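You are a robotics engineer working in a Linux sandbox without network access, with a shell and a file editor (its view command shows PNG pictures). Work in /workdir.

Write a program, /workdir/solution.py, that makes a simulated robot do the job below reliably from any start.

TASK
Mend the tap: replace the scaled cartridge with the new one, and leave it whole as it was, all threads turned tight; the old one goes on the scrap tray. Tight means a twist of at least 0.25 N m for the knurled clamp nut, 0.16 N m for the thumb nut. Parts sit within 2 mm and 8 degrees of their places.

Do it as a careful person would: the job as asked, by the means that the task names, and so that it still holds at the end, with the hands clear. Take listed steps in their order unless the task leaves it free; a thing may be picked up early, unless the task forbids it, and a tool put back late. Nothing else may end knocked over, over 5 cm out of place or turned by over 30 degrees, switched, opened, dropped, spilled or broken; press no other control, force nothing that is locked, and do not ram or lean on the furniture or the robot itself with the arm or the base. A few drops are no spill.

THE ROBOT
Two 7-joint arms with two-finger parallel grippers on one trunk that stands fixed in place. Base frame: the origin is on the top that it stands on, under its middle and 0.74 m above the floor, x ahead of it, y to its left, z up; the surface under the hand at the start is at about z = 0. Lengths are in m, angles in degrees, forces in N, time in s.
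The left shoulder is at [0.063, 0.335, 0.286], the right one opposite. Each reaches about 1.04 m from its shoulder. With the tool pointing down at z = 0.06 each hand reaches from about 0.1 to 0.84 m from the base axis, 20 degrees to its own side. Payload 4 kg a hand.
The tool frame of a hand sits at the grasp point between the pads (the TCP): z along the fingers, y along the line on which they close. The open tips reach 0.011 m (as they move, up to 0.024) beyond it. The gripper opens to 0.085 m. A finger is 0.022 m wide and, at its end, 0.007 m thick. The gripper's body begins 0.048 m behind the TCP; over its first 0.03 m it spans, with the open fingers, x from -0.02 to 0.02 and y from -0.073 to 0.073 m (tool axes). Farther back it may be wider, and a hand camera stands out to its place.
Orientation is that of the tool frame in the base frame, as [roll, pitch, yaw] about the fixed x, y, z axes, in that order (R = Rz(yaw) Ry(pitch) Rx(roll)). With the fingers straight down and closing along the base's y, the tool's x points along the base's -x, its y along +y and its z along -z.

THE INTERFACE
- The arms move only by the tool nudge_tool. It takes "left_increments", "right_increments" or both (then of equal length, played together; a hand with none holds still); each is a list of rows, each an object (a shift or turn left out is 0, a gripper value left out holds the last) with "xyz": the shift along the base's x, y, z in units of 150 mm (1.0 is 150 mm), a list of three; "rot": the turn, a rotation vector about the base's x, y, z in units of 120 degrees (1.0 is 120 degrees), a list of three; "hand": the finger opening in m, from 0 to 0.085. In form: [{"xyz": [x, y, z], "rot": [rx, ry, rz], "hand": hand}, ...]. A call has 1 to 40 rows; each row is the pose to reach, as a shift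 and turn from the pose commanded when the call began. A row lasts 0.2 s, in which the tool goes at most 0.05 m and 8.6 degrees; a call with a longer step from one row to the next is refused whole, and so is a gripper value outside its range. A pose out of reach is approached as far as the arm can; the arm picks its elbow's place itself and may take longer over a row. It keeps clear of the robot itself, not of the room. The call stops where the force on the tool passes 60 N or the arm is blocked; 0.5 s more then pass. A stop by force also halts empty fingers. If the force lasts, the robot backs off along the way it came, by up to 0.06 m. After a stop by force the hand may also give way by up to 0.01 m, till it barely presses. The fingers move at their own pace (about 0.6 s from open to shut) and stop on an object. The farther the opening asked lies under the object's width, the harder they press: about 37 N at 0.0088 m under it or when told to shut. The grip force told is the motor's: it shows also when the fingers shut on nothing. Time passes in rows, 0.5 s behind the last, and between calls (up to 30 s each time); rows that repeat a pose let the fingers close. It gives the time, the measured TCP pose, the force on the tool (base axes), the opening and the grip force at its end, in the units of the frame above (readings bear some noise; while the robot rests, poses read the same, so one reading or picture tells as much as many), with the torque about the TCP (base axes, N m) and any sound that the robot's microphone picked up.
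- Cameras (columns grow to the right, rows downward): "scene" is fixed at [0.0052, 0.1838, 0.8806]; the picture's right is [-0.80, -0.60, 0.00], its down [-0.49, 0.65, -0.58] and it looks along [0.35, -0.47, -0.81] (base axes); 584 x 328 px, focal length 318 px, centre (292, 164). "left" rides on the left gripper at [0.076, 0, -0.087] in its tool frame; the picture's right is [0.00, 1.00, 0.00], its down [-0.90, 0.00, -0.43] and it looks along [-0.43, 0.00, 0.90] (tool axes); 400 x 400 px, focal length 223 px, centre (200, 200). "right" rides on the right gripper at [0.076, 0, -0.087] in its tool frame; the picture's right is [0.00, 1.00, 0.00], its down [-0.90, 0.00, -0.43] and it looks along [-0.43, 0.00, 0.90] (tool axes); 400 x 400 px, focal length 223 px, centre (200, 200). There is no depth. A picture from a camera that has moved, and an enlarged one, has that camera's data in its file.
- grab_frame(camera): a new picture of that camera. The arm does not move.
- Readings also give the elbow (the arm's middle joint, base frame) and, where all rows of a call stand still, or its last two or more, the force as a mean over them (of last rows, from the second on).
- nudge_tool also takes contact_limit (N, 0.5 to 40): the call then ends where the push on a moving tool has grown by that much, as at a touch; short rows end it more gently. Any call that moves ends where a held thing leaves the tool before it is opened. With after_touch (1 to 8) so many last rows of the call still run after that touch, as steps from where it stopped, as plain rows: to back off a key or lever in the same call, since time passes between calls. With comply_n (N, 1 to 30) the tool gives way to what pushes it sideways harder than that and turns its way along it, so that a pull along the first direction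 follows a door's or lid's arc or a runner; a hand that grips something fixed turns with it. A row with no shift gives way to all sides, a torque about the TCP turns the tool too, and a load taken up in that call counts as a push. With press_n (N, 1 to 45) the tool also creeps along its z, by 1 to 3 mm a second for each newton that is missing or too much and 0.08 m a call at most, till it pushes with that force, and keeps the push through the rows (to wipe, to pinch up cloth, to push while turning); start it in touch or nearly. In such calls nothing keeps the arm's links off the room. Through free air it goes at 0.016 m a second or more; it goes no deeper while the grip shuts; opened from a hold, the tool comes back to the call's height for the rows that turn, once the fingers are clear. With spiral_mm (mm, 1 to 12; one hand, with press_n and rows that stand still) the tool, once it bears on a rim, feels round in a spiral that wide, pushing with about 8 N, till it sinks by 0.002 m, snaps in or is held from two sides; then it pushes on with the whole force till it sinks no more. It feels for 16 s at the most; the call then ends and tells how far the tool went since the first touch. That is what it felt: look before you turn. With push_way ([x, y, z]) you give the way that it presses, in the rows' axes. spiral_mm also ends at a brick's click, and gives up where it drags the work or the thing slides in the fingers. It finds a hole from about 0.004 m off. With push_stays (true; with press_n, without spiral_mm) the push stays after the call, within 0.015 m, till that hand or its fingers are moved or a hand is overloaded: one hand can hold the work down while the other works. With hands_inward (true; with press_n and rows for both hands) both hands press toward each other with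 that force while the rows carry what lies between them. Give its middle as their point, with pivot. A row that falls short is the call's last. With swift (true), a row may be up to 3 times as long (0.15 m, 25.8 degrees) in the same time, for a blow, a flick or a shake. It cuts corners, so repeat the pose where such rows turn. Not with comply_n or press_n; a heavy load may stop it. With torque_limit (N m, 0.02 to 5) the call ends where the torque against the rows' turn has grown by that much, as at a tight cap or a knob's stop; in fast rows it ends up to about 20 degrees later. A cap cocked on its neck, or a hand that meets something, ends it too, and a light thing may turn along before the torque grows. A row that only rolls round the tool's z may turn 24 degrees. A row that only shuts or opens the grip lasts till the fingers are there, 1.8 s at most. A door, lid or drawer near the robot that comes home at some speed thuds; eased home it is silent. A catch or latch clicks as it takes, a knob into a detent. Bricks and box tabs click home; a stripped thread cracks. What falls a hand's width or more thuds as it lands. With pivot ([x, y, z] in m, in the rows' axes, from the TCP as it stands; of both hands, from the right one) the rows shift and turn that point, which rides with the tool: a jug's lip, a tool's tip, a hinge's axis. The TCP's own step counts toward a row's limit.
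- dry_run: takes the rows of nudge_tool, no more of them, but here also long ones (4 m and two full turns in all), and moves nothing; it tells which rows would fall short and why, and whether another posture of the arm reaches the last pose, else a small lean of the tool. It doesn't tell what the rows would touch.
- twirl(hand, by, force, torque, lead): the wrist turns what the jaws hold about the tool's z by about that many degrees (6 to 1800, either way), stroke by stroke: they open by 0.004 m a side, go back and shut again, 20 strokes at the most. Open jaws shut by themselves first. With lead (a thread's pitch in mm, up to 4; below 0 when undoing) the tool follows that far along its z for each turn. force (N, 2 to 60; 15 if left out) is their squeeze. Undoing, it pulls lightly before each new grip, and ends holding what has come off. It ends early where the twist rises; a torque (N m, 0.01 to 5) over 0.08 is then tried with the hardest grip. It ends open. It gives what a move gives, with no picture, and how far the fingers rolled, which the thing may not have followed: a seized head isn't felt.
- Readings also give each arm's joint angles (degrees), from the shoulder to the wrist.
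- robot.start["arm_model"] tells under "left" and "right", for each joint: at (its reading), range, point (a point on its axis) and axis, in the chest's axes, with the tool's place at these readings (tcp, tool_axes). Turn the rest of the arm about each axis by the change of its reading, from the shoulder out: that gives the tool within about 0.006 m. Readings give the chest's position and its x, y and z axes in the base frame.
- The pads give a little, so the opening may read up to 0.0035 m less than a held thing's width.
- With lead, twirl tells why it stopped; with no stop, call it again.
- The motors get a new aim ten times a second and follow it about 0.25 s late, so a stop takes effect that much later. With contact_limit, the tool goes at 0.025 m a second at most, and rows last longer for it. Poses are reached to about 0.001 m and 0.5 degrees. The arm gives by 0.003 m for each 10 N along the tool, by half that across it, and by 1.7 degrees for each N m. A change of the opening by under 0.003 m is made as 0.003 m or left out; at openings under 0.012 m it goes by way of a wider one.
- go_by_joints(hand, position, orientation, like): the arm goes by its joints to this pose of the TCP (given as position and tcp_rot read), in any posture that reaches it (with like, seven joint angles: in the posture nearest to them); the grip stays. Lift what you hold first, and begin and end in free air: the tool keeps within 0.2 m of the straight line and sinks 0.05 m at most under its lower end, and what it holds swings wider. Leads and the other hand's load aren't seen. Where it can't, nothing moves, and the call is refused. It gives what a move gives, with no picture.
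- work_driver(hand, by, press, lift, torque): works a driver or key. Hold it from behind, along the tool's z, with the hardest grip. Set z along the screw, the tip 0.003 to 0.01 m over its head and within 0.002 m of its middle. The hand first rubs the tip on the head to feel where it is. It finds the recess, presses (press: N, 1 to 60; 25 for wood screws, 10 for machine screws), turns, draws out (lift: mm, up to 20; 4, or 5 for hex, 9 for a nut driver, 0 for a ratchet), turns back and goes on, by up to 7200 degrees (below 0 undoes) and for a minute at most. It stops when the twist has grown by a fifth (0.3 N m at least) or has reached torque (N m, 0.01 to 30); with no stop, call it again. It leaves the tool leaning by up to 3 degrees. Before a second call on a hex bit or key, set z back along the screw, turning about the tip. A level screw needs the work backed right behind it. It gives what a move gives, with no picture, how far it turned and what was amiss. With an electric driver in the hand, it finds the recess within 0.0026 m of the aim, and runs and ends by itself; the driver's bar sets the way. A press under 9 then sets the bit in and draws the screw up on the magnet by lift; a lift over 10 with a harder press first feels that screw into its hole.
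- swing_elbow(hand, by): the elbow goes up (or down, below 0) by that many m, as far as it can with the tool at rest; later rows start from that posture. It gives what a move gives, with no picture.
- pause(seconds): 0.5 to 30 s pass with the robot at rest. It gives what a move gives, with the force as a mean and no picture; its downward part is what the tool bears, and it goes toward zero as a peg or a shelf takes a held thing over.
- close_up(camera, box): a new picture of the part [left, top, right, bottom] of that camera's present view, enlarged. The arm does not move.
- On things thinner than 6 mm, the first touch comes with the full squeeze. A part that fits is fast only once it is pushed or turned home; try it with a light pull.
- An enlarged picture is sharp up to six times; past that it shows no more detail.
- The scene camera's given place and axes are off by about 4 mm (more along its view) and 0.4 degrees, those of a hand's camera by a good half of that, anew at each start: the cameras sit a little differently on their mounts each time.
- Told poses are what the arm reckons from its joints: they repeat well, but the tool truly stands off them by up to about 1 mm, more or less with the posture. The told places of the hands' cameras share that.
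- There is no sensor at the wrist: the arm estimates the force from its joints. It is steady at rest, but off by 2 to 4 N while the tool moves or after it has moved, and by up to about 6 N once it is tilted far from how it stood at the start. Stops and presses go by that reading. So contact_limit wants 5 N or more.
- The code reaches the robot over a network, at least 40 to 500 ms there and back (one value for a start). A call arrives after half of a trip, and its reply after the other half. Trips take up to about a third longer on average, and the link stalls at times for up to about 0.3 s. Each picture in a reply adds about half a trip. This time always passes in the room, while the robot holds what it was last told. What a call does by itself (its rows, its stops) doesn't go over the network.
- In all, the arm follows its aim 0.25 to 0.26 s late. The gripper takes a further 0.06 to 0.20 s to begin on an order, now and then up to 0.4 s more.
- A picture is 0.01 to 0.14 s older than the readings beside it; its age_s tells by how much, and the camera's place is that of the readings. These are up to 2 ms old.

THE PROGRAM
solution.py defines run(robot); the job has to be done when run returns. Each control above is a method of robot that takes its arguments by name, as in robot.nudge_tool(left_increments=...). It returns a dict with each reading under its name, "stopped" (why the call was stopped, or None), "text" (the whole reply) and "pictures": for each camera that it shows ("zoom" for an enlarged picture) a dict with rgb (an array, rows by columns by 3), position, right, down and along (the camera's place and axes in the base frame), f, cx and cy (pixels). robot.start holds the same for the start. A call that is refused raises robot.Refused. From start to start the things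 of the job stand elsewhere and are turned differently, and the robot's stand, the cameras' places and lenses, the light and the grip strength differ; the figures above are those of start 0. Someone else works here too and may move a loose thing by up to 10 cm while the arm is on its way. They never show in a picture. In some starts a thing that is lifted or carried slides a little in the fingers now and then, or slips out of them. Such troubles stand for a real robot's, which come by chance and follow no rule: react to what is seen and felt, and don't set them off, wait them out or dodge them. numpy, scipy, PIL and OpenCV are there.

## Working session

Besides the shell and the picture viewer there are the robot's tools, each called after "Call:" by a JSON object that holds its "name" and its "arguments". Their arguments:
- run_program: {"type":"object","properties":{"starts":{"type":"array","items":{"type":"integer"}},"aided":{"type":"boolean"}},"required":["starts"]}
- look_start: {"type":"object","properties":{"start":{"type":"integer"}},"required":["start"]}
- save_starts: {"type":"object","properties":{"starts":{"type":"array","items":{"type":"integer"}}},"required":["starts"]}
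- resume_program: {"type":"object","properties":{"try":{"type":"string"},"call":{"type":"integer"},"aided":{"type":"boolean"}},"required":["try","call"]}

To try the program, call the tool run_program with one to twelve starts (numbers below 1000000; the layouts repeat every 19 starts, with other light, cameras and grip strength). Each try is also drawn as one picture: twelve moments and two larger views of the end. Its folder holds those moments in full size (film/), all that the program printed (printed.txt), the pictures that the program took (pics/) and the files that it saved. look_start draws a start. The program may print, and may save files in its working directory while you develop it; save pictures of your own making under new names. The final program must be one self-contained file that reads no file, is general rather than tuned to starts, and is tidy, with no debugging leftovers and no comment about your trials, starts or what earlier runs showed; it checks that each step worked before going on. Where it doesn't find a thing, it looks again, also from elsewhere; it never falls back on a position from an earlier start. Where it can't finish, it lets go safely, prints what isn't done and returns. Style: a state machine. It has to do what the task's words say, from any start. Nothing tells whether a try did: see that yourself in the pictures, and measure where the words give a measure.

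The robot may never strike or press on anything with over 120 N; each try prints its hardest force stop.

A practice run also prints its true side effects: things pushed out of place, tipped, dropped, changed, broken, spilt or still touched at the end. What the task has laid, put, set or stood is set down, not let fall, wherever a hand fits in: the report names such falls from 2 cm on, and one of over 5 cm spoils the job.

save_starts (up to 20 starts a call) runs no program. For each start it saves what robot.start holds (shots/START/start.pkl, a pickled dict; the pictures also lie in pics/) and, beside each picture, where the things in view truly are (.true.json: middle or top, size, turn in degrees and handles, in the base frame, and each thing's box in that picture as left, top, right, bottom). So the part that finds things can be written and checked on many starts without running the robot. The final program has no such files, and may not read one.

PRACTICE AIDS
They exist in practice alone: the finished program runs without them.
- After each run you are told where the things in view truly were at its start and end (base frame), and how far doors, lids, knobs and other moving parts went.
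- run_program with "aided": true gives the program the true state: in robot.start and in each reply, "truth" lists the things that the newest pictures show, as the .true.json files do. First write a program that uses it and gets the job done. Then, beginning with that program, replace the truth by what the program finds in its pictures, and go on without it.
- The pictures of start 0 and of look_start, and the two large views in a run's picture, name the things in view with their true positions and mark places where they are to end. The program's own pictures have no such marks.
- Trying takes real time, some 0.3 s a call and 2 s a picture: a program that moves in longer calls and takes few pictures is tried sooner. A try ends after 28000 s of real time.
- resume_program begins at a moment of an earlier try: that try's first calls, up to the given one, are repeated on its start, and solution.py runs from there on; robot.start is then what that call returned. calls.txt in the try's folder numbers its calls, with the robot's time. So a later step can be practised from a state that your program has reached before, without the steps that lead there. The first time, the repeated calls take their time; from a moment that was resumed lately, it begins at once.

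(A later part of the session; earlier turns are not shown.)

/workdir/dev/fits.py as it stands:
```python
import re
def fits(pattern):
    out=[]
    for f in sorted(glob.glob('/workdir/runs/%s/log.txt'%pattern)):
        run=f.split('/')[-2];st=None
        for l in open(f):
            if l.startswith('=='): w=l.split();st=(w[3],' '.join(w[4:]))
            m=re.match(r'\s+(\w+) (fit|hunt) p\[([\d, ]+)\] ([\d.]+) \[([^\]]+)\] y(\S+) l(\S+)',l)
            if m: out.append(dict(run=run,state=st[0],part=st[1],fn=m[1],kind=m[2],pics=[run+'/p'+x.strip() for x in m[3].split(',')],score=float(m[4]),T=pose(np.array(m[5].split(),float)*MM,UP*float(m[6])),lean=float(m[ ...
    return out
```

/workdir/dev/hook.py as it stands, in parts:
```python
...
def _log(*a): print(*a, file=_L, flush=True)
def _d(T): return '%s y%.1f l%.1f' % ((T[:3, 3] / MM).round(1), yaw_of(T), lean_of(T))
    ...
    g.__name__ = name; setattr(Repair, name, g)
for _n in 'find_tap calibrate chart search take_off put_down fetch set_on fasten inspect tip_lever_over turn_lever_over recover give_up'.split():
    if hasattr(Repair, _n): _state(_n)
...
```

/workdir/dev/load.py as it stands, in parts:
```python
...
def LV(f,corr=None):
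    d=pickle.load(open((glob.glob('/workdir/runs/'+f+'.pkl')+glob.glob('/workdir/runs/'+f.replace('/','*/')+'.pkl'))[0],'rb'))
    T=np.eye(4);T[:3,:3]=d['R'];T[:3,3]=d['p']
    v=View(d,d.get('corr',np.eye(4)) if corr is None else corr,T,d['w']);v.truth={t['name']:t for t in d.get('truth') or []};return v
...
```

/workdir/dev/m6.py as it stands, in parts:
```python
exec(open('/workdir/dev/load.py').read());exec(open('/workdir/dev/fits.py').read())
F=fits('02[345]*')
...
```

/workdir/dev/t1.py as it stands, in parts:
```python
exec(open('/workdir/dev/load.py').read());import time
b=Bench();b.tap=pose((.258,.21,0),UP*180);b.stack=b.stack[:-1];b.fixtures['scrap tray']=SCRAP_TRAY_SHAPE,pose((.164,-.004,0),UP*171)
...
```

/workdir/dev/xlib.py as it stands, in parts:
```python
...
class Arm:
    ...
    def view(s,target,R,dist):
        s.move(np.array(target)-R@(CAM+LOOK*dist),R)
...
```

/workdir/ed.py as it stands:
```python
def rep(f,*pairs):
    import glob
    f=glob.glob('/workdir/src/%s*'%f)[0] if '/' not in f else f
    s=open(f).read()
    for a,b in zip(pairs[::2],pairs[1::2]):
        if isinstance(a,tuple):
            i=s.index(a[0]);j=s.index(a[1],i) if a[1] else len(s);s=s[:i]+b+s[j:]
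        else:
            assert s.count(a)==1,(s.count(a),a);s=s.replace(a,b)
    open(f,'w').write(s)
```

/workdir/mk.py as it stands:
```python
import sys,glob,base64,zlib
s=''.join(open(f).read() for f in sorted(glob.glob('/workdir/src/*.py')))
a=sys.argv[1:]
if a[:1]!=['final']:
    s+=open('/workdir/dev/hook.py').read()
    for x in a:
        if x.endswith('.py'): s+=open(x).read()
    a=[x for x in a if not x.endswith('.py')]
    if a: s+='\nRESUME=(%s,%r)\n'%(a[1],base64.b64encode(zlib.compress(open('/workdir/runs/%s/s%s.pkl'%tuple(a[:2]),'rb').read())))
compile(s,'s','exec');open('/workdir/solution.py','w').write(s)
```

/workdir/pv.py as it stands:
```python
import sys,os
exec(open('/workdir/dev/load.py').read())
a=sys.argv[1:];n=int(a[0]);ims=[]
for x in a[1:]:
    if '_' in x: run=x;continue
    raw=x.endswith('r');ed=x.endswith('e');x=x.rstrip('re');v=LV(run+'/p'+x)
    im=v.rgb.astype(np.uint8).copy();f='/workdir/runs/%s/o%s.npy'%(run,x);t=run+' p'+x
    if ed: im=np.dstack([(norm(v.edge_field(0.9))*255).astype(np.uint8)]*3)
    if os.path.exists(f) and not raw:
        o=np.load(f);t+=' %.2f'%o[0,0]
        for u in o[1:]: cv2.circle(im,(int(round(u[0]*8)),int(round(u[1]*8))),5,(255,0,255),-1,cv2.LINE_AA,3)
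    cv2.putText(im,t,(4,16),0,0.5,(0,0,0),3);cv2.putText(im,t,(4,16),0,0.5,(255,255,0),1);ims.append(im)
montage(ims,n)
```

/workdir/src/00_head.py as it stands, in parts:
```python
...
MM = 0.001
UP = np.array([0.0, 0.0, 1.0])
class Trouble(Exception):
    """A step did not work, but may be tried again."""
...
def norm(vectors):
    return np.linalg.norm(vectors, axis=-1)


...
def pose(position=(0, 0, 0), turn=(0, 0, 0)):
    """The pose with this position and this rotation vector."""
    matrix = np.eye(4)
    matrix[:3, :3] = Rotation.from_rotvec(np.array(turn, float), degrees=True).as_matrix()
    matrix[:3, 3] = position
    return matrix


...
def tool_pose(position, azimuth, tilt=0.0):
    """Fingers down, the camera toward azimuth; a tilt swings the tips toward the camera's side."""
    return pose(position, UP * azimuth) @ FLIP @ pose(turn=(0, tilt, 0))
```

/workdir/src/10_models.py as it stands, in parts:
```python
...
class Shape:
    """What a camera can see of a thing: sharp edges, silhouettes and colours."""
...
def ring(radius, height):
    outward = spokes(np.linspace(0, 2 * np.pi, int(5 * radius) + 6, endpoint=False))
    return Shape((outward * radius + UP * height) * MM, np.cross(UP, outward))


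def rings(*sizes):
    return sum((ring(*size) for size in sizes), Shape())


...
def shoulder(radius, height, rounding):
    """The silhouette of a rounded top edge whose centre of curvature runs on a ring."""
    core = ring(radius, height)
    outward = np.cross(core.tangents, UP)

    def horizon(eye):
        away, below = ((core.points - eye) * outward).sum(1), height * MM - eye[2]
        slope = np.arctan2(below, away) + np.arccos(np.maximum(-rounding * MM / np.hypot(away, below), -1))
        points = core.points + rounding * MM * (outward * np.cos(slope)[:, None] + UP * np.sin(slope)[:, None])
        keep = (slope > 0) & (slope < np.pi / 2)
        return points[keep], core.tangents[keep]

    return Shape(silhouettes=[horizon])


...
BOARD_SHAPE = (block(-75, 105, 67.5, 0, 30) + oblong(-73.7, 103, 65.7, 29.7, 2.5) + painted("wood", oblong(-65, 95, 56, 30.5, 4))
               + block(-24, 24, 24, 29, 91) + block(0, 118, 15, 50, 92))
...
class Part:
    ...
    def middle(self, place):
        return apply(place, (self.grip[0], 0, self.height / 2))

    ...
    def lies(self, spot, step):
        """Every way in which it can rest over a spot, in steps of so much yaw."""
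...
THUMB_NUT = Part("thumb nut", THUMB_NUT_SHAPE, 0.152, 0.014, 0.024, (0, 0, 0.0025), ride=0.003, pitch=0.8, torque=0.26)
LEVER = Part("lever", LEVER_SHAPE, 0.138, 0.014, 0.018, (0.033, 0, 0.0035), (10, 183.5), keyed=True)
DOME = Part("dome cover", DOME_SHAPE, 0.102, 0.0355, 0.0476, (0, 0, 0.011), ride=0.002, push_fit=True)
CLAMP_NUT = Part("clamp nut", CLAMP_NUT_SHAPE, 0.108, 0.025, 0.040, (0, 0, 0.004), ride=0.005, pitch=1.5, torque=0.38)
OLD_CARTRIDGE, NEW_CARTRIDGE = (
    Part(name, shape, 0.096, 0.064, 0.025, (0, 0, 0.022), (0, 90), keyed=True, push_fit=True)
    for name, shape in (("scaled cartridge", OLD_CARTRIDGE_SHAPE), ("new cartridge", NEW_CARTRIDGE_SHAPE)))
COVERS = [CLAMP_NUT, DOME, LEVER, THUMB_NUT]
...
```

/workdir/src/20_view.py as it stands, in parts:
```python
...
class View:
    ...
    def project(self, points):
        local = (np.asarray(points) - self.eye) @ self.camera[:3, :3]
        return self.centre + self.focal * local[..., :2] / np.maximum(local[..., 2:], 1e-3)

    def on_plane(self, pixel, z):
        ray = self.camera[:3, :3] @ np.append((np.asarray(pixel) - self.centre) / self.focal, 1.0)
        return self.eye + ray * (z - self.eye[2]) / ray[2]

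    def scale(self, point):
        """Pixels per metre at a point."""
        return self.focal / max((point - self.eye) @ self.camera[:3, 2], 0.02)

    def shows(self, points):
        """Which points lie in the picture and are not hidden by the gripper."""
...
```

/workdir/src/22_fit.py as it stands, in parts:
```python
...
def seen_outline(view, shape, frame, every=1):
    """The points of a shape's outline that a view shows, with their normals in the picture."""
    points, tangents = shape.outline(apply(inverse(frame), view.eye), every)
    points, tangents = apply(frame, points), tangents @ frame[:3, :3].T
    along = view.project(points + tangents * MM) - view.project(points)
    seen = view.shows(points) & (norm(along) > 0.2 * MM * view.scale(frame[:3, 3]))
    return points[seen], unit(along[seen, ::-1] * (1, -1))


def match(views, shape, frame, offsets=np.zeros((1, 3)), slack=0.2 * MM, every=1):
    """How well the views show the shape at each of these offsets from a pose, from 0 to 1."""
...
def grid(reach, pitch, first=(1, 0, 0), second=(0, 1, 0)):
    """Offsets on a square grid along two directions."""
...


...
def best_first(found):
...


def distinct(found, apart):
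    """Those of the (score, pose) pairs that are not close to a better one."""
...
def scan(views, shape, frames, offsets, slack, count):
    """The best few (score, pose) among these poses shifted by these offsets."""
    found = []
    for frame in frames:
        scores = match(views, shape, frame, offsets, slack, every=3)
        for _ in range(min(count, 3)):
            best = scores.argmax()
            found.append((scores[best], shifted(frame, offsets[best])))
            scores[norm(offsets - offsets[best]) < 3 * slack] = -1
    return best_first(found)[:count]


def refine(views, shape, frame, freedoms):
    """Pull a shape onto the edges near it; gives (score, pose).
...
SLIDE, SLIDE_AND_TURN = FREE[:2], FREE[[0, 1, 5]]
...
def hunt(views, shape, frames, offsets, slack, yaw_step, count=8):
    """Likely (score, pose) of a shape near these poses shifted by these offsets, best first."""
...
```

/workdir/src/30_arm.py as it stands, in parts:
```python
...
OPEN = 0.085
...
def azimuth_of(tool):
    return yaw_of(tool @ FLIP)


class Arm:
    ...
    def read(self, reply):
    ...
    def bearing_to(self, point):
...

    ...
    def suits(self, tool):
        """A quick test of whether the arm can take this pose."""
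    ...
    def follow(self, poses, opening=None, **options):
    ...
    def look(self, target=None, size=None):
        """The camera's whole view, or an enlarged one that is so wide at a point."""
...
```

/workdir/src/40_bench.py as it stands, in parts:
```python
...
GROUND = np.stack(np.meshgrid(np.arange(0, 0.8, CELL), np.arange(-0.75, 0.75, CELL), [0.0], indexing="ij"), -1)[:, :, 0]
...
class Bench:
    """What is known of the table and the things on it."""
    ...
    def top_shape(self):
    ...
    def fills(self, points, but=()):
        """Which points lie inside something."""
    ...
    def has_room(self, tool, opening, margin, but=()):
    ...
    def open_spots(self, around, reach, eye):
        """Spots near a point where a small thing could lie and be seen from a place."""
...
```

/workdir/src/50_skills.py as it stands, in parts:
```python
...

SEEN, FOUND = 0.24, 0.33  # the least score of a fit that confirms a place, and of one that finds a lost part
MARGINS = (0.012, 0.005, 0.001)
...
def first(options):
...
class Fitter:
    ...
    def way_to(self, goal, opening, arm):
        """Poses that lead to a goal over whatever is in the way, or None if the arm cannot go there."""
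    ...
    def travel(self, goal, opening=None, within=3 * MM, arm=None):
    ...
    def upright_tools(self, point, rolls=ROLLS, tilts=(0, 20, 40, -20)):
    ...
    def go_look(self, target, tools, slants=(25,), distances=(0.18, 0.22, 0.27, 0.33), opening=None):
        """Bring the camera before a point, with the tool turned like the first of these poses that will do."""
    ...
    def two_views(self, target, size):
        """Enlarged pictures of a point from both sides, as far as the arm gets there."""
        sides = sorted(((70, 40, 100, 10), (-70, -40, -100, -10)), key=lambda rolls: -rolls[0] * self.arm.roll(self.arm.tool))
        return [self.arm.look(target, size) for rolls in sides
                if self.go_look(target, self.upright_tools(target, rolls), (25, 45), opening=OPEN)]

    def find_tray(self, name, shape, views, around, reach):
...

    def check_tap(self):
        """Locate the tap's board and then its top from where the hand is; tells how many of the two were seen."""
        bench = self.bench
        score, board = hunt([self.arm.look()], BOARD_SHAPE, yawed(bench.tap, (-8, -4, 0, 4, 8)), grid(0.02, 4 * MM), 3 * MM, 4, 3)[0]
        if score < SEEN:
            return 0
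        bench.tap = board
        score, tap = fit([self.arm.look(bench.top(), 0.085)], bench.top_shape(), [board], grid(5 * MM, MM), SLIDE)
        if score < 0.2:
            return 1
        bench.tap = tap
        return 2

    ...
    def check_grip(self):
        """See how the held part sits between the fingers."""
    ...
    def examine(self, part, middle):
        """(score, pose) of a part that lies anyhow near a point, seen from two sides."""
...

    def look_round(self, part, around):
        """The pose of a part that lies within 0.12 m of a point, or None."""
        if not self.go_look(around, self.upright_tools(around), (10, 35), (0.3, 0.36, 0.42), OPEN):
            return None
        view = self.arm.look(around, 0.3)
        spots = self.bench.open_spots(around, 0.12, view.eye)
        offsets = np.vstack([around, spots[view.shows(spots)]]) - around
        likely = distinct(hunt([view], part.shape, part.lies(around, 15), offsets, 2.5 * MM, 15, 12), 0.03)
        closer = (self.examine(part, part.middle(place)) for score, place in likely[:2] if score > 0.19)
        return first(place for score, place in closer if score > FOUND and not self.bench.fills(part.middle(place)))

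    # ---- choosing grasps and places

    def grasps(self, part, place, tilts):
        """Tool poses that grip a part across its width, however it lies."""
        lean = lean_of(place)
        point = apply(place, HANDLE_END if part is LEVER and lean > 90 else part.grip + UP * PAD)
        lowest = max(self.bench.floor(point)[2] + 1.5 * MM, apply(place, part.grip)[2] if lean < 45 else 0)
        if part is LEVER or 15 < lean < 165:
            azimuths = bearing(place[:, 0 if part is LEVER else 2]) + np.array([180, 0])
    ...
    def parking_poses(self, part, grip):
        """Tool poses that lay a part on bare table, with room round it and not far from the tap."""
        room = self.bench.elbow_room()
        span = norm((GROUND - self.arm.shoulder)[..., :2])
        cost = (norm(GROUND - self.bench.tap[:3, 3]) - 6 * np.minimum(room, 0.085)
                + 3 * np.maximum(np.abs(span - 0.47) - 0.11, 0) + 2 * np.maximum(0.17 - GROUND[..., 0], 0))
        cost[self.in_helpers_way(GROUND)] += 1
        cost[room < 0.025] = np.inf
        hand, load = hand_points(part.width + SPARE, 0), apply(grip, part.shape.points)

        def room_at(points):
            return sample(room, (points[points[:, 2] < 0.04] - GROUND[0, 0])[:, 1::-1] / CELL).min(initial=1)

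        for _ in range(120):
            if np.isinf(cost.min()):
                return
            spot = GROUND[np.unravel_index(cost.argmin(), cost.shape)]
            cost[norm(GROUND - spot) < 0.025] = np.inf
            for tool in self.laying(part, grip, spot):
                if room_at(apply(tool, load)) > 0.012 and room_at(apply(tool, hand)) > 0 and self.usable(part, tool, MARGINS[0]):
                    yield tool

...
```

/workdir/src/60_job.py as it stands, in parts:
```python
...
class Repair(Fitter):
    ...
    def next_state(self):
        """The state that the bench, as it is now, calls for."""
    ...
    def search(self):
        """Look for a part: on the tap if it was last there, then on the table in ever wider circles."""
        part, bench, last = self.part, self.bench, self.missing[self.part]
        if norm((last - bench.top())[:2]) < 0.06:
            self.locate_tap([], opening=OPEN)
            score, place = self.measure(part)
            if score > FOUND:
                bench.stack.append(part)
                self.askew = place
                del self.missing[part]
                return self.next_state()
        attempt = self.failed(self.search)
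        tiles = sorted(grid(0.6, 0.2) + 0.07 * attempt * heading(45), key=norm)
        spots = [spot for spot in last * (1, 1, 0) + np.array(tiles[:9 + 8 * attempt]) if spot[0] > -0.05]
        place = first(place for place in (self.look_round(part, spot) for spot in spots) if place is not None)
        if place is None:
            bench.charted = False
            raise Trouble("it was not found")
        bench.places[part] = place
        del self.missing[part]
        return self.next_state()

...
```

```bash
cd /workdir && python pv.py 4 027_start30 57 60 61 62; for r in runs/027*; do echo -n "${r#*start}: "; awk '/^==/{st=$4; p=$5} st=="put_down"&&/check_place/&&p!="scaled"{gsub(/[\[\]]/," "); printf "%s(%d,%d) ",p,$6,$7}' $r/log.txt; echo; done
```

```text
14: thumb(361,74) lever(400,153) 
15: thumb(374,45) lever(425,-116) dome(379,124) clamp(364,0) 
16: thumb(329,65) lever(303,-33) dome(405,44) clamp(304,161) 
17: thumb(365,140) lever(343,44) dome(345,-90) clamp(295,18) 
18: thumb(424,9) lever(459,87) dome(455,-79) clamp(95,-140) 
19: thumb(414,39) lever(434,117) dome(494,45) clamp(380,-15) 
20: thumb(325,76) lever(329,-21) dome(360,150) clamp(280,59) 
25: thumb(400,50) lever(388,122) dome(365,5) clamp(120,-69) 
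27: thumb(330,5) lever(360,73) dome(345,-59) clamp(345,-140) 
29: thumb(381,179) lever(347,96) dome(334,29) clamp(29,-195) 
30: thumb(370,-20) lever(391,52) dome(385,-85) clamp(319,-20) 
31: thumb(340,29) lever(371,-72) dome(349,-145) clamp(349,114) 
```

View /workdir/v/a.png

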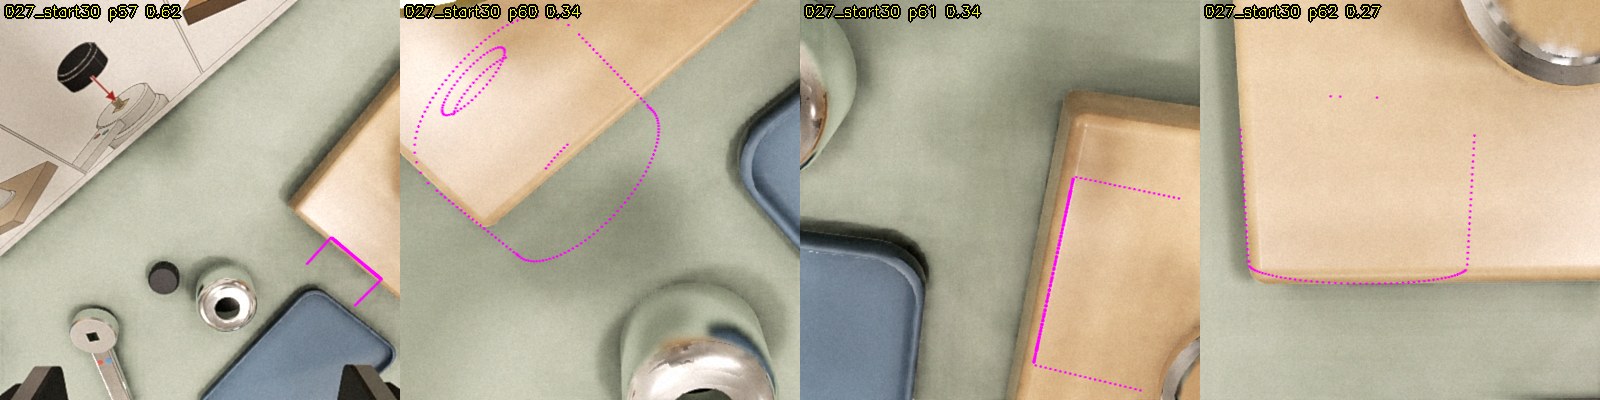

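```bash
cd /workdir && cat dev/t1.py | cut -c1-240; cat > /tmp/e.py <<'E'
import sys;sys.path.insert(0,'/workdir')
from ed import rep
rep('22','''    along = view.project(points + tangents * MM) - view.project(points)
    seen = view.shows(points) & (norm(along) > 0.2 * MM * view.scale(frame[:3, 3]))
''','''    pixels, per_mm = view.project(points), MM * view.scale(frame[:3, 3])
    along = view.project(points + tangents * MM) - pixels
    seen = np.flatnonzero(view.shows(points) & (norm(along) > 0.2 * per_mm))
    cells = np.round(pixels[seen] / (0.9 * every * per_mm)) @ (1, 10000)
    seen = seen[np.unique(cells, return_index=True)[1]]  # edges that fall on each other count once
''')
rep('10',('    core = ring(radius, height)\n','    return Shape(silhouettes=[horizon])'),
'''    core = rings((radius, height), (radius, height))
    outward = np.cross(core.tangents, UP)
    sides = np.repeat([1, -1], len(outward) // 2)

    def horizon(eye):
        away, below = ((core.points - eye) * outward).sum(1), height * MM - eye[2]
        slope = np.arctan2(below, away) + sides * np.arccos(np.maximum(-rounding * MM / np.hypot(away, below), -1))
        normals = outward * np.cos(slope)[:, None] + UP * np.sin(slope)[:, None]
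        keep = slope % (2 * np.pi) < np.pi / 2
        return (core.points + rounding * MM * normals)[keep], core.tangents[keep]

''')
E
cat > dev/rs.py <<'E'
exec(open('/workdir/dev/load.py').read());exec(open('/workdir/dev/fits.py').read())
from collections import defaultdict
F=sum((fits(p) for p in sys.argv[1:]),[]);P={p.name:p for p in COVERS+[OLD_CARTRIDGE,NEW_CARTRIDGE]}
def shape_of(f):
    p=P.get(f['part'])
    if f['fn']!='check_tap': return p.shape,f['fn']+' '+p.name
    if f['kind']=='hunt': return BOARD_SHAPE,'board'
    b=Bench();full=[OLD_CARTRIDGE if f['state']=='take_off' else NEW_CARTRIDGE]+COVERS
    b.stack=full[:full.index(p)+(f['state']=='take_off')]
    return b.top_shape(),'tap '+(b.stack[-1].name if b.stack else 'bare')
S=defaultdict(list)
for f in F:
    if f['fn'] not in('check_tap','check_place') or f['state'] not in('take_off','set_on','fetch','put_down') or f['score']<.15 or f['lean']>20: continue
    sh,k=shape_of(f);v=LV(f['pics'][0]);T0=f['T']@pose(turn=(0,10*(f['lean']>6),0));s,T=refine([v],sh,T0,SLIDE);S[k].append((s,f['score'],norm((T-T0)[:3,3])/MM))
for k,x in sorted(S.items()): x=np.array(x);print(k,len(x),'new %.2f/%.2f old %.2f/%.2f shift %.2f/%.2f'%(x[:,0].min(),x[:,0].mean(),x[:,1].min(),x[:,1].mean(),x[:,2].mean(),x[:,2].max()))
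E
python /tmp/e.py; python dev/rs.py '027*'
```

```text
exec(open('/workdir/dev/load.py').read());import time
b=Bench();b.tap=pose((.258,.21,0),UP*180);b.stack=b.stack[:-1];b.fixtures['scrap tray']=SCRAP_TRAY_SHAPE,pose((.164,-.004,0),UP*171)
part=THUMB_NUT;t=time.time()
v=LV('025_start3/p21');sp=b.open_spots(np.array([.3165,.05,0]),.12,v.eye);sp=sp[v.shows(sp)]
L=distinct(hunt([v],part.shape,part.lies(np.array([.3165,.05,0]),15),sp-[.3165,.05,0],2.5*MM,15,12),.03);print(len(sp),time.time()-t);[print(round(s,2),desc(T)) for s,T in L]
V=[LV('025_start3/p22'),LV('025_start3/p23')];m=part.middle(L[0][1])
place=hunt(V,part.shape,part.lies(b.floor(m),12),b.floor(m+grid(.024,3*MM))-b.floor(m),2*MM,12)[0][1]
for s,T in (fit(V,part.shape,spun(part,place),grid(MM,MM),FREE[[0,1,2,5]]),fit_leaning(V,part,place)): print(round(s,2),desc(T),time.time()-t)
board 108 new 0.37/0.56 old 0.37/0.57 shift 0.09/1.35
check_place clamp nut 22 new 0.50/0.62 old 0.51/0.63 shift 0.08/0.20
check_place dome cover 23 new 0.46/0.55 old 0.51/0.57 shift 0.08/0.31
check_place lever 22 new 0.52/0.56 old 0.51/0.56 shift 0.07/0.15
check_place new cartridge 10 new 0.59/0.64 old 0.57/0.60 shift 0.04/0.07
check_place scaled cartridge 13 new 0.31/0.46 old 0.33/0.46 shift 0.14/0.30
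check_place thumb nut 22 new 0.43/0.51 old 0.44/0.52 shift 0.06/0.11
tap bare 10 new 0.63/0.67 old 0.63/0.67 shift 0.04/0.06
tap clamp nut 21 new 0.50/0.63 old 0.50/0.63 shift 0.04/0.08
tap dome cover 22 new 0.30/0.45 old 0.29/0.45 shift 0.08/0.80
tap lever 22 new 0.32/0.43 old 0.32/0.42 shift 0.07/0.55
tap new cartridge 10 new 0.61/0.63 old 0.61/0.63 shift 0.04/0.06
tap scaled cartridge 11 new 0.33/0.47 old 0.32/0.47 shift 0.12/0.54
tap thumb nut 12 new 0.44/0.48 old 0.43/0.48 shift 0.05/0.07
```

```bash
cd /workdir && cat > dev/t2.py <<'E'
exec(open('/workdir/dev/load.py').read());exec(open('/workdir/dev/fits.py').read())
from multiprocessing import Pool
N={'thumb nut':THUMB_NUT,'tap lever':LEVER,'dome cover':DOME,'knurled clamp nut':CLAMP_NUT,'scaled cartridge':OLD_CARTRIDGE}
def one(f):
    v=LV(f['pics'][0]);c=v.on_plane((200,200),0);sp=c+grid(.12,4*MM);sp=sp[v.shows(sp)];o=f['pics'][0][4:]
    for n,p in N.items():
        L=distinct(hunt([v],p.shape,p.lies(c,15),sp-c,2.5*MM,15,12),.03);t=v.truth.get(n,{}).get('centre',[9,9,9])
        o+=' | '+p.name[:3]+' '+' '.join('%.2f%s'%(s,'*' if norm(v.project(p.middle(T))-v.project(np.array(t)))<14 else '') for s,T in L[:3])
    return o
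F=[f for p in sys.argv[1:] for f in fits(p) if f['fn']=='look_round' and f['part']!='new cartridge']
for o in Pool(2).map(one,F): print(o)
E
time python dev/t2.py '02[567]*'
```

```text
start3/p25 | thu 0.56* 0.27 0.11 | lev 0.51* 0.46* 0.19 | dom 0.28 0.27 0.24 | cla 0.18 0.18 0.13 | sca 0.14
start18/p52 | thu 0.17 0.16 0.15 | lev 0.40 0.17 0.12 | dom 0.21 0.21 | cla 0.59* 0.19 | sca 0.16
start19/p55 | thu 0.57* 0.15 0.11 | lev 0.48* 0.39* 0.25 | dom 0.46* 0.30* | cla 0.20 0.10 | sca 0.11 0.11
start19/p59 | thu 0.20 0.12 0.11 | lev 0.27 0.25 0.13 | dom 0.48* 0.30* | cla 0.23 0.06 | sca 0.11
start30/p57 | thu 0.58* 0.24 0.20 | lev 0.30 0.24 0.20 | dom 0.45* 0.28* | cla 0.17 0.17 0.16 | sca 0.11
start30/p63 | thu 0.55* 0.24 | lev 0.28 0.28 | dom 0.44* 0.28* | cla 0.22 0.19 0.14 | sca 0.16 0.13
real	0m26.703s
user	0m48.701s
sys	0m3.461s
```

```bash
cd /workdir && cat > /tmp/e.py <<'E'
import sys;sys.path.insert(0,'/workdir')
from ed import rep
rep('50','SEEN, FOUND = 0.24, 0.33  # the least score of a fit that confirms a place, and of one that finds a lost part',
'SEEN, FOUND, SURE = 0.24, 0.32, 0.42  # scores of fits: to confirm a place, to find a lost part, to look no further',
'3 * np.maximum(np.abs(span - 0.47) - 0.11, 0) + 2 * np.maximum(0.17 - GROUND[..., 0], 0))','3 * np.maximum(np.abs(span - 0.45) - 0.13, 0) + 8 * np.maximum(0.2 - GROUND[..., 0], 0))',
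'''        return [self.arm.look(target, size) for rolls in sides
                if self.go_look(target, self.upright_tools(target, rolls), (25, 45), opening=OPEN)]
''','''        return [self.arm.look(target, size) for rolls in sides
                if self.go_look(target, self.upright_tools(target, rolls), (25, 45, 0), opening=OPEN)]
''',
('    def look_round','    # ---- choosing'),
'''    def look_round(self, part, around):
        """(score, pose) of whatever looks like a part within 0.12 m of a point, the likeliest first."""
        if not self.go_look(around, self.upright_tools(around), (10, 35), (0.3, 0.36, 0.42), OPEN):
            return
        view = self.arm.look(around, 0.38 if part is LEVER else 0.3)
        spots = self.bench.open_spots(around, 0.12, view.eye)
        offsets = np.vstack([around, spots[view.shows(spots)]]) - around
        for score, place in distinct(hunt([view], part.shape, part.lies(around, 15), offsets, 2.5 * MM, 15, 12), 0.03)[:2]:
            if score > 0.19:
                score, place = self.examine(part, part.middle(place))
                if score > FOUND and not self.bench.fills(part.middle(place)):
                    yield score, place

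''')
rep('60',('        place = first(place for place in (self.look_round','        del self.missing[part]\n        return self.next_state()\n\n    # ---- taking'),
'''        found = []
        for score, place in (sighting for spot in spots for sighting in self.look_round(part, spot)):
            found.append((score, place))
            if score > SURE:
                break
        if not found:
            bench.charted = False
            raise Trouble("it was not found")
        bench.places[part] = best_first(found)[0][1]
''')
E
python /tmp/e.py; cat > dev/drop.py <<'E'

def setup(j):
    rng = np.random.default_rng(int(np.asarray(j.arm.whole_picture['rgb']).sum())); done = set()
    def drop(s):
        done.add(s.part); s.check_grip()
        tool = first(s.parking_poses(s.part, s.grip))
        for _ in range(9):
            tilt, h = rng.choice([0, 30, 50, 65, -40]), rng.uniform(0.06, 0.14)
            goal = tool_pose(tool[:3, 3] + UP * h, azimuth_of(tool) if tilt <= 0 else s.arm.bearing_to(tool[:3, 3]) + rng.uniform(-70, 70), tilt)
            if s.arm.suits(goal) and s.bench.has_room(goal, OPEN, 0.01) and s.way_to(goal, None, s.arm): break
        s.travel(goal); _log('DROP', s.part.name, tilt, round(h, 3), _d(goal))
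        s.arm.follow([s.arm.tool], s.part.width + 0.012); s.arm.least_opening = None
        raise j.arm.robot.Refused('drop')
    for name in ('put_down', 'set_on'):
        def g(s, f=getattr(Repair, name)):
            if s.part not in done:
                try: drop(s)
                except s.troubles: return s.recover
            return f(s)
        g.__name__ = name; setattr(Repair, name, g)
E
python mk.py dev/drop.py
```

```text
(no output)
```

Call:
{"name": "run_program", "arguments": {"starts": [14,25,21,22,24,35,37,36], "aided": true}}

```text
start 14: the program ran to its end; ended at 5956 s after 14302 calls; force stops 0; side effects: old cartridge was dropped, not set down; picture: runs/030_start14/film.png
truly, at the start (base frame, m): tap lever middle [0.22, -0.09, 0.149], turned -90.0 degrees; dome cover middle [0.258, -0.09, 0.12], turned -90.0 degrees; scrap tray middle [0.206, -0.341, 0.014], turned 83.0 degrees; mixer tap leaflet middle [0.507, -0.074, 0.133], turned -101.0 degrees; yellow whale t-shirt middle [0.554, -0.497, 0.033], its own corners (two of the hem, then the upper outer ends) [[0.642, -0.462, 0.013], [0.56, -0.457, 0.002], [0.477, -0.429, 0.004], [0.589, -0.589, 0.001]], the middle of its top edge [0.473, -0.535, 0.006], 21% lying open; spare mixer tap middle [0.24, -0.09, 0.058], turned -90.0 degrees; folded blue t-shirt middle [0.544, 0.294, 0.03], turned 91.0 degrees
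truly, at the end (base frame, m): new cartridge middle [0.218, 0.07, 0.036], turned -90.0 degrees; tap lever middle [0.306, 0.182, 0.015], turned 180.0 degrees; knurled clamp nut middle [0.453, 0.205, 0.013], turned -83.0 degrees; dome cover middle [0.299, 0.112, 0.023], turned -124.0 degrees; thumb nut middle [0.422, 0.047, 0.012], turned -84.0 degrees; scaled cartridge middle [0.283, 0.074, 0.019], turned 39.0 degrees; scrap tray middle [0.206, -0.341, 0.014], turned 83.0 degrees; mixer tap leaflet middle [0.507, -0.074, 0.133], turned -101.0 degrees; spare mixer tap middle [0.241, -0.09, 0.058], turned -90.0 degrees
#156 search (thumb nut): it was not found
#293 search (thumb nut): it was not found
#824 fetch (scaled cartridge): the hand cannot get at it
#858 search (scaled cartridge): it was not found
#944 search (scaled cartridge): it was not found
#1225 search (scaled cartridge): the left hand did not arrive. 
#4192 fetch (scaled cartridge): the hand cannot get at it
#7187 fetch (scaled cartridge): the hand cannot get at it
#9466 search (scaled cartridge): it was not found
#14290 search (scaled cartridge): it was not found
#14302 Not done: bring the scaled cartridge to the scrap tray; fit the new cartridge; fit the clamp nut; fit the dome cover; fit the lever; fit the thumb nut

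start 25: the program ran to its end; ended at 857 s after 531 calls; force stops 0; side effects: none; picture: runs/030_start25/film.png
truly, at the start (base frame, m): new cartridge middle [0.244, -0.027, 0.036], turned -96.0 degrees; tap lever middle [0.22, -0.19, 0.149], turned -90.0 degrees; dome cover middle [0.258, -0.19, 0.12], turned -90.0 degrees; thumb nut middle [0.258, -0.19, 0.159], turned -90.0 degrees; scrap tray middle [0.213, -0.444, 0.014], turned 9.0 degrees; mixer tap leaflet middle [0.502, -0.239, 0.133], turned -81.0 degrees; yellow whale t-shirt middle [0.554, -0.597, 0.033], its own corners (two of the hem, then the upper outer ends) [[0.642, -0.562, 0.013], [0.56, -0.557, 0.002], [0.477, -0.529, 0.004], [0.589, -0.689, 0.001]], the middle of its top edge [0.473, -0.635, 0.006], 21% lying open; folded blue t-shirt middle [0.544, 0.194, 0.03], turned 91.0 degrees; blue spares tray middle [0.248, -0.007, 0.006], turned -96.0 degrees; folded grey t-shirt middle [0.548, 0.201, 0.01], turned 89.0 degrees; spare mixer tap middle [0.24, -0.19, 0.058], turned -90.0 degrees
truly, at the end (base frame, m): new cartridge middle [0.244, -0.027, 0.036], turned -96.0 degrees; tap lever middle [0.319, 0.108, 0.007], turned -127.0 degrees; knurled clamp nut middle [0.356, -0.03, 0.013], turned -117.0 degrees; dome cover middle [0.351, 0.23, 0.018], turned 91.0 degrees; thumb nut middle [0.4, 0.055, 0.007], turned 88.0 degrees; scaled cartridge middle [0.359, 0.193, 0.012], turned 92.0 degrees; scrap tray middle [0.213, -0.444, 0.014], turned 9.0 degrees
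#319 fetch (scaled cartridge): the hand cannot get at it
#401 fetch (scaled cartridge): the hand cannot get at it
#465 fetch (scaled cartridge): the hand cannot get at it
#506 fetch (scaled cartridge): the hand cannot get at it
#516 fetch (scaled cartridge): the hand cannot get at it
Not done: bring the scaled cartridge to the scrap tray; fit the new cartridge; fit the clamp nut; fit the dome cover; fit the lever; fit the thumb nut

start 21: the program ran to its end; ended at 1177 s after 733 calls; force stops 0; side effects: old cartridge was dropped, not set down; picture: runs/030_start21/film.png
truly, at the start (base frame, m): new cartridge middle [0.419, 0.3, 0.036], turned -136.0 degrees; tap lever middle [0.304, 0.205, 0.149], turned -135.0 degrees; dome cover middle [0.331, 0.178, 0.12], turned -135.0 degrees; thumb nut middle [0.331, 0.178, 0.159], turned -135.0 degrees; scrap tray middle [0.161, 0.115, 0.014], turned -86.0 degrees; mixer tap leaflet middle [0.499, -0.013, 0.133], turned -136.0 degrees; spare mixer tap middle [0.319, 0.191, 0.058], turned -135.0 degrees; blue spares tray middle [0.434, 0.313, 0.006], turned -136.0 degrees; yellow whale t-shirt middle [0.252, -0.319, 0.033], its own corners (two of the hem, then the upper outer ends) [[0.34, -0.357, 0.013], [0.284, -0.295, 0.002], [0.246, -0.216, 0.004], [0.213, -0.409, 0.001]], the middle of its top edge [0.168, -0.288, 0.006], 21% lying open
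truly, at the end (base frame, m): new cartridge middle [0.419, 0.3, 0.036], turned -136.0 degrees; tap lever middle [0.198, -0.109, 0.007], turned 168.0 degrees; knurled clamp nut middle [0.316, -0.023, 0.013], turned 23.0 degrees; dome cover middle [0.274, -0.011, 0.018], turned 73.0 degrees; scaled cartridge middle [0.223, 0.159, 0.012], turned -172.0 degrees; scrap tray middle [0.158, 0.115, 0.014], turned -84.0 degrees
#392 search (scaled cartridge): it was not found
#411 fetch (scaled cartridge): the hand cannot get at it
#689 fetch (scaled cartridge): the hand cannot get at it
#699 fetch (scaled cartridge): the hand cannot get at it
#709 fetch (scaled cartridge): the hand cannot get at it
#719 fetch (scaled cartridge): the hand cannot get at it
Not done: bring the scaled cartridge to the scrap tray; fit the new cartridge; fit the clamp nut; fit the dome cover; fit the lever; fit the thumb nut

start 22: the program ran to its end; ended at 2089 s after 1225 calls; force stops 0; side effects: none; picture: runs/030_start22/film.png
truly, at the start (base frame, m): new cartridge middle [0.241, 0.363, 0.036], turned -87.0 degrees; tap lever middle [0.22, 0.21, 0.149], turned -90.0 degrees; dome cover middle [0.258, 0.21, 0.12], turned -90.0 degrees; thumb nut middle [0.258, 0.21, 0.159], turned -90.0 degrees; scrap tray middle [0.164, -0.004, 0.014], turned 171.0 degrees; mixer tap leaflet middle [0.511, 0.212, 0.133], turned -85.0 degrees; folded blue t-shirt middle [0.543, 0.594, 0.03], turned 91.0 degrees; yellow whale t-shirt middle [0.554, -0.197, 0.033], its own corners (two of the hem, then the upper outer ends) [[0.643, -0.162, 0.013], [0.56, -0.157, 0.002], [0.477, -0.129, 0.004], [0.59, -0.289, 0.001]], the middle of its top edge [0.473, -0.235, 0.006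], 21% lying open; folded grey t-shirt middle [0.548, 0.602, 0.01], turned 89.0 degrees; blue spares tray middle [0.242, 0.383, 0.006], turned -87.0 degrees; spare mixer tap middle [0.24, 0.21, 0.058], turned -90.0 degrees
truly, at the end (base frame, m): new cartridge middle [0.241, 0.363, 0.036], turned -87.0 degrees; tap lever middle [0.22, 0.21, 0.147], turned -90.0 degrees; dome cover middle [0.258, 0.21, 0.12], turned -90.0 degrees; thumb nut middle [0.422, 0.075, 0.012], turned 152.0 degrees; scrap tray middle [0.164, -0.004, 0.014], turned 171.0 degrees
#164 search (thumb nut): it was not found
#676 search (thumb nut): it was not found
#852 search (thumb nut): it was not found
#1039 search (thumb nut): it was not found
#1211 search (thumb nut): it was not found
Not done: bring the scaled cartridge to the scrap tray; fit the new cartridge; fit the clamp nut; fit the dome cover; fit the lever; fit the thumb nut

start 24: the program ran to its end; ended at 785 s after 471 calls; force stops 0; side effects: old cartridge was dropped, not set down; picture: runs/030_start24/film.png
truly, at the start (base frame, m): new cartridge middle [0.218, 0.07, 0.036], turned -90.0 degrees; tap lever middle [0.221, -0.09, 0.149], turned -90.0 degrees; dome cover middle [0.258, -0.09, 0.12], turned -90.0 degrees; thumb nut middle [0.258, -0.09, 0.159], turned -90.0 degrees; scrap tray middle [0.257, -0.253, 0.014], turned -152.0 degrees; mixer tap leaflet middle [0.505, -0.158, 0.133], turned -91.0 degrees; spare mixer tap middle [0.241, -0.09, 0.058], turned -90.0 degrees
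truly, at the end (base frame, m): 
#294 fetch (scaled cartridge): the hand cannot get at it
#329 fetch (scaled cartridge): the hand cannot get at it
#339 fetch (scaled cartridge): the hand cannot get at it
#426 search (scaled cartridge): it was not found
#435 chart: the left arm finds no way
#441 chart: the left arm finds no way
#450 chart: the left arm finds no way
#459 chart: the left arm finds no way
#465 chart: the left arm finds no way
#471 Not done: bring the scaled cartridge to the scrap tray; fit the new cartridge; fit the clamp nut; fit the dome cover; fit the lever; fit the thumb nut

start 35: the program ran to its end; ended at 1109 s after 552 calls; force stops 0; side effects: none; picture: runs/030_start35/film.png
truly, at the start (base frame, m): new cartridge middle [0.173, -0.038, 0.036], turned -97.0 degrees; tap lever middle [0.17, -0.19, 0.149], turned -90.0 degrees; dome cover middle [0.208, -0.19, 0.12], turned -90.0 degrees; thumb nut middle [0.208, -0.19, 0.159], turned -90.0 degrees; scrap tray middle [0.204, -0.371, 0.014], turned 161.0 degrees; mixer tap leaflet middle [0.464, -0.228, 0.133], turned -82.0 degrees; yellow whale t-shirt middle [0.504, -0.597, 0.033], its own corners (two of the hem, then the upper outer ends) [[0.592, -0.562, 0.013], [0.51, -0.557, 0.002], [0.427, -0.529, 0.004], [0.539, -0.689, 0.001]], the middle of its top edge [0.423, -0.635, 0.006], 21% lying open; folded blue t-shirt middle [0.494, 0.194, 0.03], turned 91.0 degrees
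truly, at the end (base frame, m): 
#319 search (scaled cartridge): it was not found
#419 search (scaled cartridge): it was not found
#450 fetch (scaled cartridge): the hand cannot get at it
#472 fetch (scaled cartridge): the hand cannot get at it
#488 fetch (scaled cartridge): the hand cannot get at it
#510 fetch (scaled cartridge): the hand cannot get at it
#532 fetch (scaled cartridge): the hand cannot get at it
Not done: bring the scaled cartridge to the scrap tray; fit the new cartridge; fit the clamp nut; fit the dome cover; fit the lever; fit the thumb nut

start 37: the program ran to its end; ended at 718 s after 458 calls; force stops 0; side effects: old cartridge was dropped, not set down; picture: runs/030_start37/film.png
truly, at the start (base frame, m): new cartridge middle [0.271, 0.014, 0.036], turned -99.0 degrees; tap lever middle [0.27, -0.14, 0.149], turned -90.0 degrees; dome cover middle [0.308, -0.14, 0.12], turned -90.0 degrees; thumb nut middle [0.308, -0.14, 0.159], turned -90.0 degrees; scrap tray middle [0.214, -0.397, 0.014], turned 178.0 degrees; mixer tap leaflet middle [0.61, -0.122, 0.133], turned -94.0 degrees; yellow whale t-shirt middle [0.604, -0.547, 0.033], its own corners (two of the hem, then the upper outer ends) [[0.692, -0.512, 0.013], [0.61, -0.507, 0.002], [0.527, -0.479, 0.004], [0.639, -0.639, 0.001]], the middle of its top edge [0.523, -0.585, 0.006], 21% lying open; spare mixer tap middle [0.29, -0.14, 0.058], turned -90.0 degrees
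truly, at the end (base frame, m): 
#300 take_off (scaled cartridge): the left hand did not arrive. it fell short
#408 search (scaled cartridge): it was not found
#417 chart: the left arm finds no way
#426 chart: the left arm finds no way
#435 chart: the left arm finds no way
#444 chart: the left arm finds no way
#453 chart: the left arm finds no way
Not done: bring the scaled cartridge to the scrap tray; fit the new cartridge; fit the clamp nut; fit the dome cover; fit the lever; fit the thumb nut

start 36: the program ran to its end; ended at 4809 s after 6846 calls; force stops 2, the hardest at 63 N; side effects: none; picture: runs/030_start36/film.png
truly, at the start (base frame, m): new cartridge middle [0.183, 0.069, 0.036], turned -82.0 degrees; tap lever middle [0.171, -0.09, 0.149], turned -90.0 degrees; dome cover middle [0.208, -0.09, 0.12], turned -90.0 degrees; thumb nut middle [0.208, -0.09, 0.159], turned -90.0 degrees; scrap tray middle [0.202, -0.311, 0.014], turned -81.0 degrees; mixer tap leaflet middle [0.495, -0.153, 0.133], turned -88.0 degrees; yellow whale t-shirt middle [0.504, -0.497, 0.033], its own corners (two of the hem, then the upper outer ends) [[0.593, -0.462, 0.013], [0.51, -0.457, 0.002], [0.427, -0.429, 0.004], [0.54, -0.589, 0.001]], the middle of its top edge [0.423, -0.535, 0.006], 21% lying open; spare mixer tap middle [0.191, -0.09, 0.058], turned -90.0 degrees
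truly, at the end (base frame, m): new cartridge middle [0.207, -0.088, 0.128], turned -89.0 degrees; tap lever middle [0.351, -0.035, 0.007], turned -153.0 degrees; knurled clamp nut middle [0.456, 0.079, 0.02], turned -149.0 degrees; dome cover middle [0.374, 0.039, 0.025], turned -58.0 degrees; thumb nut middle [0.29, 0.107, 0.007], turned 109.0 degrees; scaled cartridge middle [0.201, -0.315, 0.015], turned 11.0 degrees; scrap tray middle [0.202, -0.311, 0.014], turned -81.0 degrees; folded blue t-shirt middle [0.5, 0.271, 0.03], turned 72.0 degrees; folded grey t-shirt middle [0.509, 0.279, 0.01], turned 72.0 degrees
#194 search (dome cover): the left hand did not arrive. 
#4687 fetch (scaled cartridge): the left hand did not arrive. stopped in row 1 (left hand): the force on the tool passed i
#5091 fetch (scaled cartridge): the left hand did not arrive. stopped in row 1 (left hand): the force on the tool passed i
#5416 fetch (scaled cartridge): the fingers met something on their way down
#5870 #6268 fetch (clamp nut): the hand cannot get at it
#6384 fetch (clamp nut): the hand cannot get at it
#6499 fetch (clamp nut): the hand cannot get at it
#6614 fetch (clamp nut): the hand cannot get at it
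#6729 fetch (clamp nut): the hand cannot get at it
#6846 Not done: fit the clamp nut; fit the dome cover; fit the lever; fit the thumb nut
```

```bash
cd /workdir; cat > dev/sr.py <<'E'
# for each search: truth of the part, and the examine results
exec(open('/workdir/dev/load.py').read());import re
N={'thumb nut':'thumb nut','lever':'tap lever','dome cover':'dome cover','clamp nut':'knurled clamp nut','scaled cartridge':'scaled cartridge','new cartridge':'new cartridge'}
for f in sorted(glob.glob('/workdir/runs/%s/log.txt'%sys.argv[1])):
    run=f.split('/')[-2];print(run);o=None;n=0
    for l in open(f):
        if l.startswith('DROP'):
            m=re.match(r'DROP (\D+) (-?\d+) (\S+) \[([^\]]+)',l);part=m[1];o='  %s t%s h%s %s:'%(part[:6],m[2],m[3],np.array(m[4].split(),float)[:2].astype(int));last=None;n=0;sc=[]
        if l.startswith('==') and o and l.split()[3] not in('recover','search','chart'): print(o,sc[:7],len(sc));o=None
        m=re.match(r'\s+(\w+) (fit|hunt) p\[([\d, ]+)\] ([\d.]+) \[([^\]]+)\] y(\S+) l(\S+)',l)
        if m and o:
            t=LV(run+'/p'+m[3].split(',')[-1].strip()).truth[N[part]];c=np.array(t['centre'])
            if m[1]=='look_round' and (last is None or norm(c-last)>.002):
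                n+=1;last=c
                if n<4: o+=' %s/%s'%((c/MM).astype(int),t.get('tilt'))
            if m[1] in('look_round','fit_leaning'): sc.append(m[1][0]+m[4][1:]+('*' if norm(np.array(m[5].split(),float)*MM-c)<.04 else ''))
E
python dev/sr.py '030*' | sed "s/[',]//g; s/  */ /g"
```

```text
030_start14
 thumb t30 h0.108 [355 60]: [422 47 12]/90 [l.27* f.23* l.18 l.15 l.16 l.14 l.10] 77
 lever t-40 h0.128 [359 130]: [307 183 15]/90 [l.24 f.23 f.20 l.39 f.21 f.24 l.25] 24
 dome c t0 h0.128 [359 130]: [299 111 23]/90 [l.33* f.48*] 2
 clamp t0 h0.064 [370 189]: [453 204 13]/180 [l.52* f.59*] 2
 scaled t30 h0.104 [340 43]: [282 74 19]/79 [l.10* l.29* f.38* l.13 l.10 l.06 l.16] 10
030_start21
 thumb t-40 h0.097 [210 -50]: [ 42 -135 15]/82 [l.34 f.23 l.47* f.43* l.18 l.25 f.08] 16
 lever t-40 h0.102 [209 -50]: [304 204 147]/3 [l.55 f.47] 2
 dome c t0 h0.129 [269 -9]: [331 178 120]/0 [l.48 f.61] 2Traceback (most recent call last):
  File "/workdir/dev/sr.py", line 12, in <module>
    t=LV(run+'/p'+m[3].split(',')[-1].strip()).truth[N[part]];c=np.array(t['centre'])
      ~~~~~~~~~~~~~~~~~~~~~~~~~~~~~~~~~~~~~~~~~~~~~~^^^^^^^^^
KeyError: 'knurled clamp nut'
```

```bash
cd /workdir && sed -i "s/\.truth\[N\[part\]\]/.truth.get(N[part],{'centre':[0,0,0]})/" dev/sr.py && python dev/sr.py '030*' | sed "s/[',]//g; s/  */ /g" | tail -n +7; ls -l --time-style=+%H:%M runs/030*/log.txt | awk '{print $6,$7}' | xargs; ls -l --time-style=+%H:%M runs/030_start14/p1.pkl solution.py | awk '{print $6}'; grep -h END runs/030*/log.txt | xargs
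```

```text
030_start21
 thumb t-40 h0.097 [210 -50]: [ 42 -135 15]/82 [l.34 f.23 l.47* f.43* l.18 l.25 f.08] 16
 lever t-40 h0.102 [209 -50]: [304 204 147]/3 [l.55 f.47] 2
 dome c t0 h0.129 [269 -9]: [331 178 120]/0 [l.48 f.61] 2
 clamp t0 h0.105 [359 40]: [0 0 0]/None [l.58 f.61] 2
 scaled t30 h0.092 [265 84]: [330 179 128]/0 [l.14 l.06 l.21 f.13 l.14 l.14 l.08] 13
030_start22
 thumb t30 h0.082 [324 50]: [422 75 12]/126 [l.29* f.24* f.26* l.20 f.09 l.08 l.20] 158
030_start24
 thumb t30 h0.104 [370 134]: [378 40 12]/90 [l.41* f.47*] 2
 lever t50 h0.082 [368 135]: [382 179 7]/176 [l.38* f.52*] 2
 dome c t65 h0.09 [495 124]: [488 171 18]/179 [l.59* f.60*] 2
 clamp t0 h0.103 [334 80]: [258 -89 120]/0 [l.57 f.68] 2
 scaled t-40 h0.1 [324 24]: [257 -89 128]/0 [l.26 f.49] 2
030_start25
 thumb t0 h0.093 [399 55]: [400 55 7]/0 [l.57* f.59*] 2
 lever t0 h0.129 [354 145]: [316 102 7]/10 [l.36* f.58*] 2
 dome c t0 h0.112 [354 190]: [354 188 18]/0 [l.43* f.60*] 2
 clamp t50 h0.074 [365 4]: [356 -30 13]/0 [l.56* f.70*] 2
 scaled t0 h0.086 [351 29]: [362 171 12]/90 [l.14 l.12 l.14 l.33* f.50*] 5
030_start35
 thumb t-40 h0.124 [330 54]: [386 203 7]/0 [l.29 f.13 f.60*] 3
 lever t-40 h0.107 [329 55]: [328 114 7]/10 [l.51* f.53*] 2
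 dome c t0 h0.079 [289 -65]: [286 -68 18]/0 [l.52* f.58*] 2
 clamp t-40 h0.12 [400 40]: [393 68 16]/175 [l.63* f.63*] 2
 scaled t30 h0.063 [298 7]: [ 205 -190 128]/0 [l.18 l.17 l.16 l.06 l.18 l.12 l.23] 38
030_start36
 thumb t0 h0.085 [329 114]: [321 102 7]/0 [l.61* f.60*] 2
 lever t0 h0.13 [324 30]: [350 -35 7]/176 [l.42* f.55*] 2
 dome c t65 h0.118 [399 130]: [374 39 25]/150 [l.22 l.23 f.14 f.12 l.38 f.16 f.20] 28
 clamp t30 h0.103 [399 129]: [456 79 20]/90 [l.41* f.50*] 2
 scaled t-40 h0.102 [394 133]: [417 167 11]/90 [l.36* f.43* l.09 l.12 l.06 l.13 l.14] 10
030_start37
 thumb t65 h0.081 [435 0]: [393 -26 7]/0 [l.53* f.61*] 2
 lever t65 h0.072 [434 60]: [459 32 7]/176 [l.55* f.57*] 2
 dome c t-40 h0.124 [430 119]: [434 113 28]/139 [l.64* f.59*] 2
 clamp t65 h0.13 [449 -85]: [ 308 -140 120]/0 [l.59 f.65] 2
 scaled t-40 h0.098 [389 175]: [ 306 -140 128]/0 [l.20 f.30 l.07 l.16 l.07 l.09 l.09] 10
13:34 runs/030_start14/log.txt 11:09 runs/030_start21/log.txt 11:28 runs/030_start22/log.txt 11:00 runs/030_start24/log.txt 11:04 runs/030_start25/log.txt 11:06 runs/030_start35/log.txt 12:21 runs/030_start36/log.txt 10:59 runs/030_start37/log.txt
10:43
10:43
END cpu 2953 END cpu 218 END cpu 385 END cpu 125 END cpu 185 END cpu 225 END cpu 1048 END cpu 97
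```

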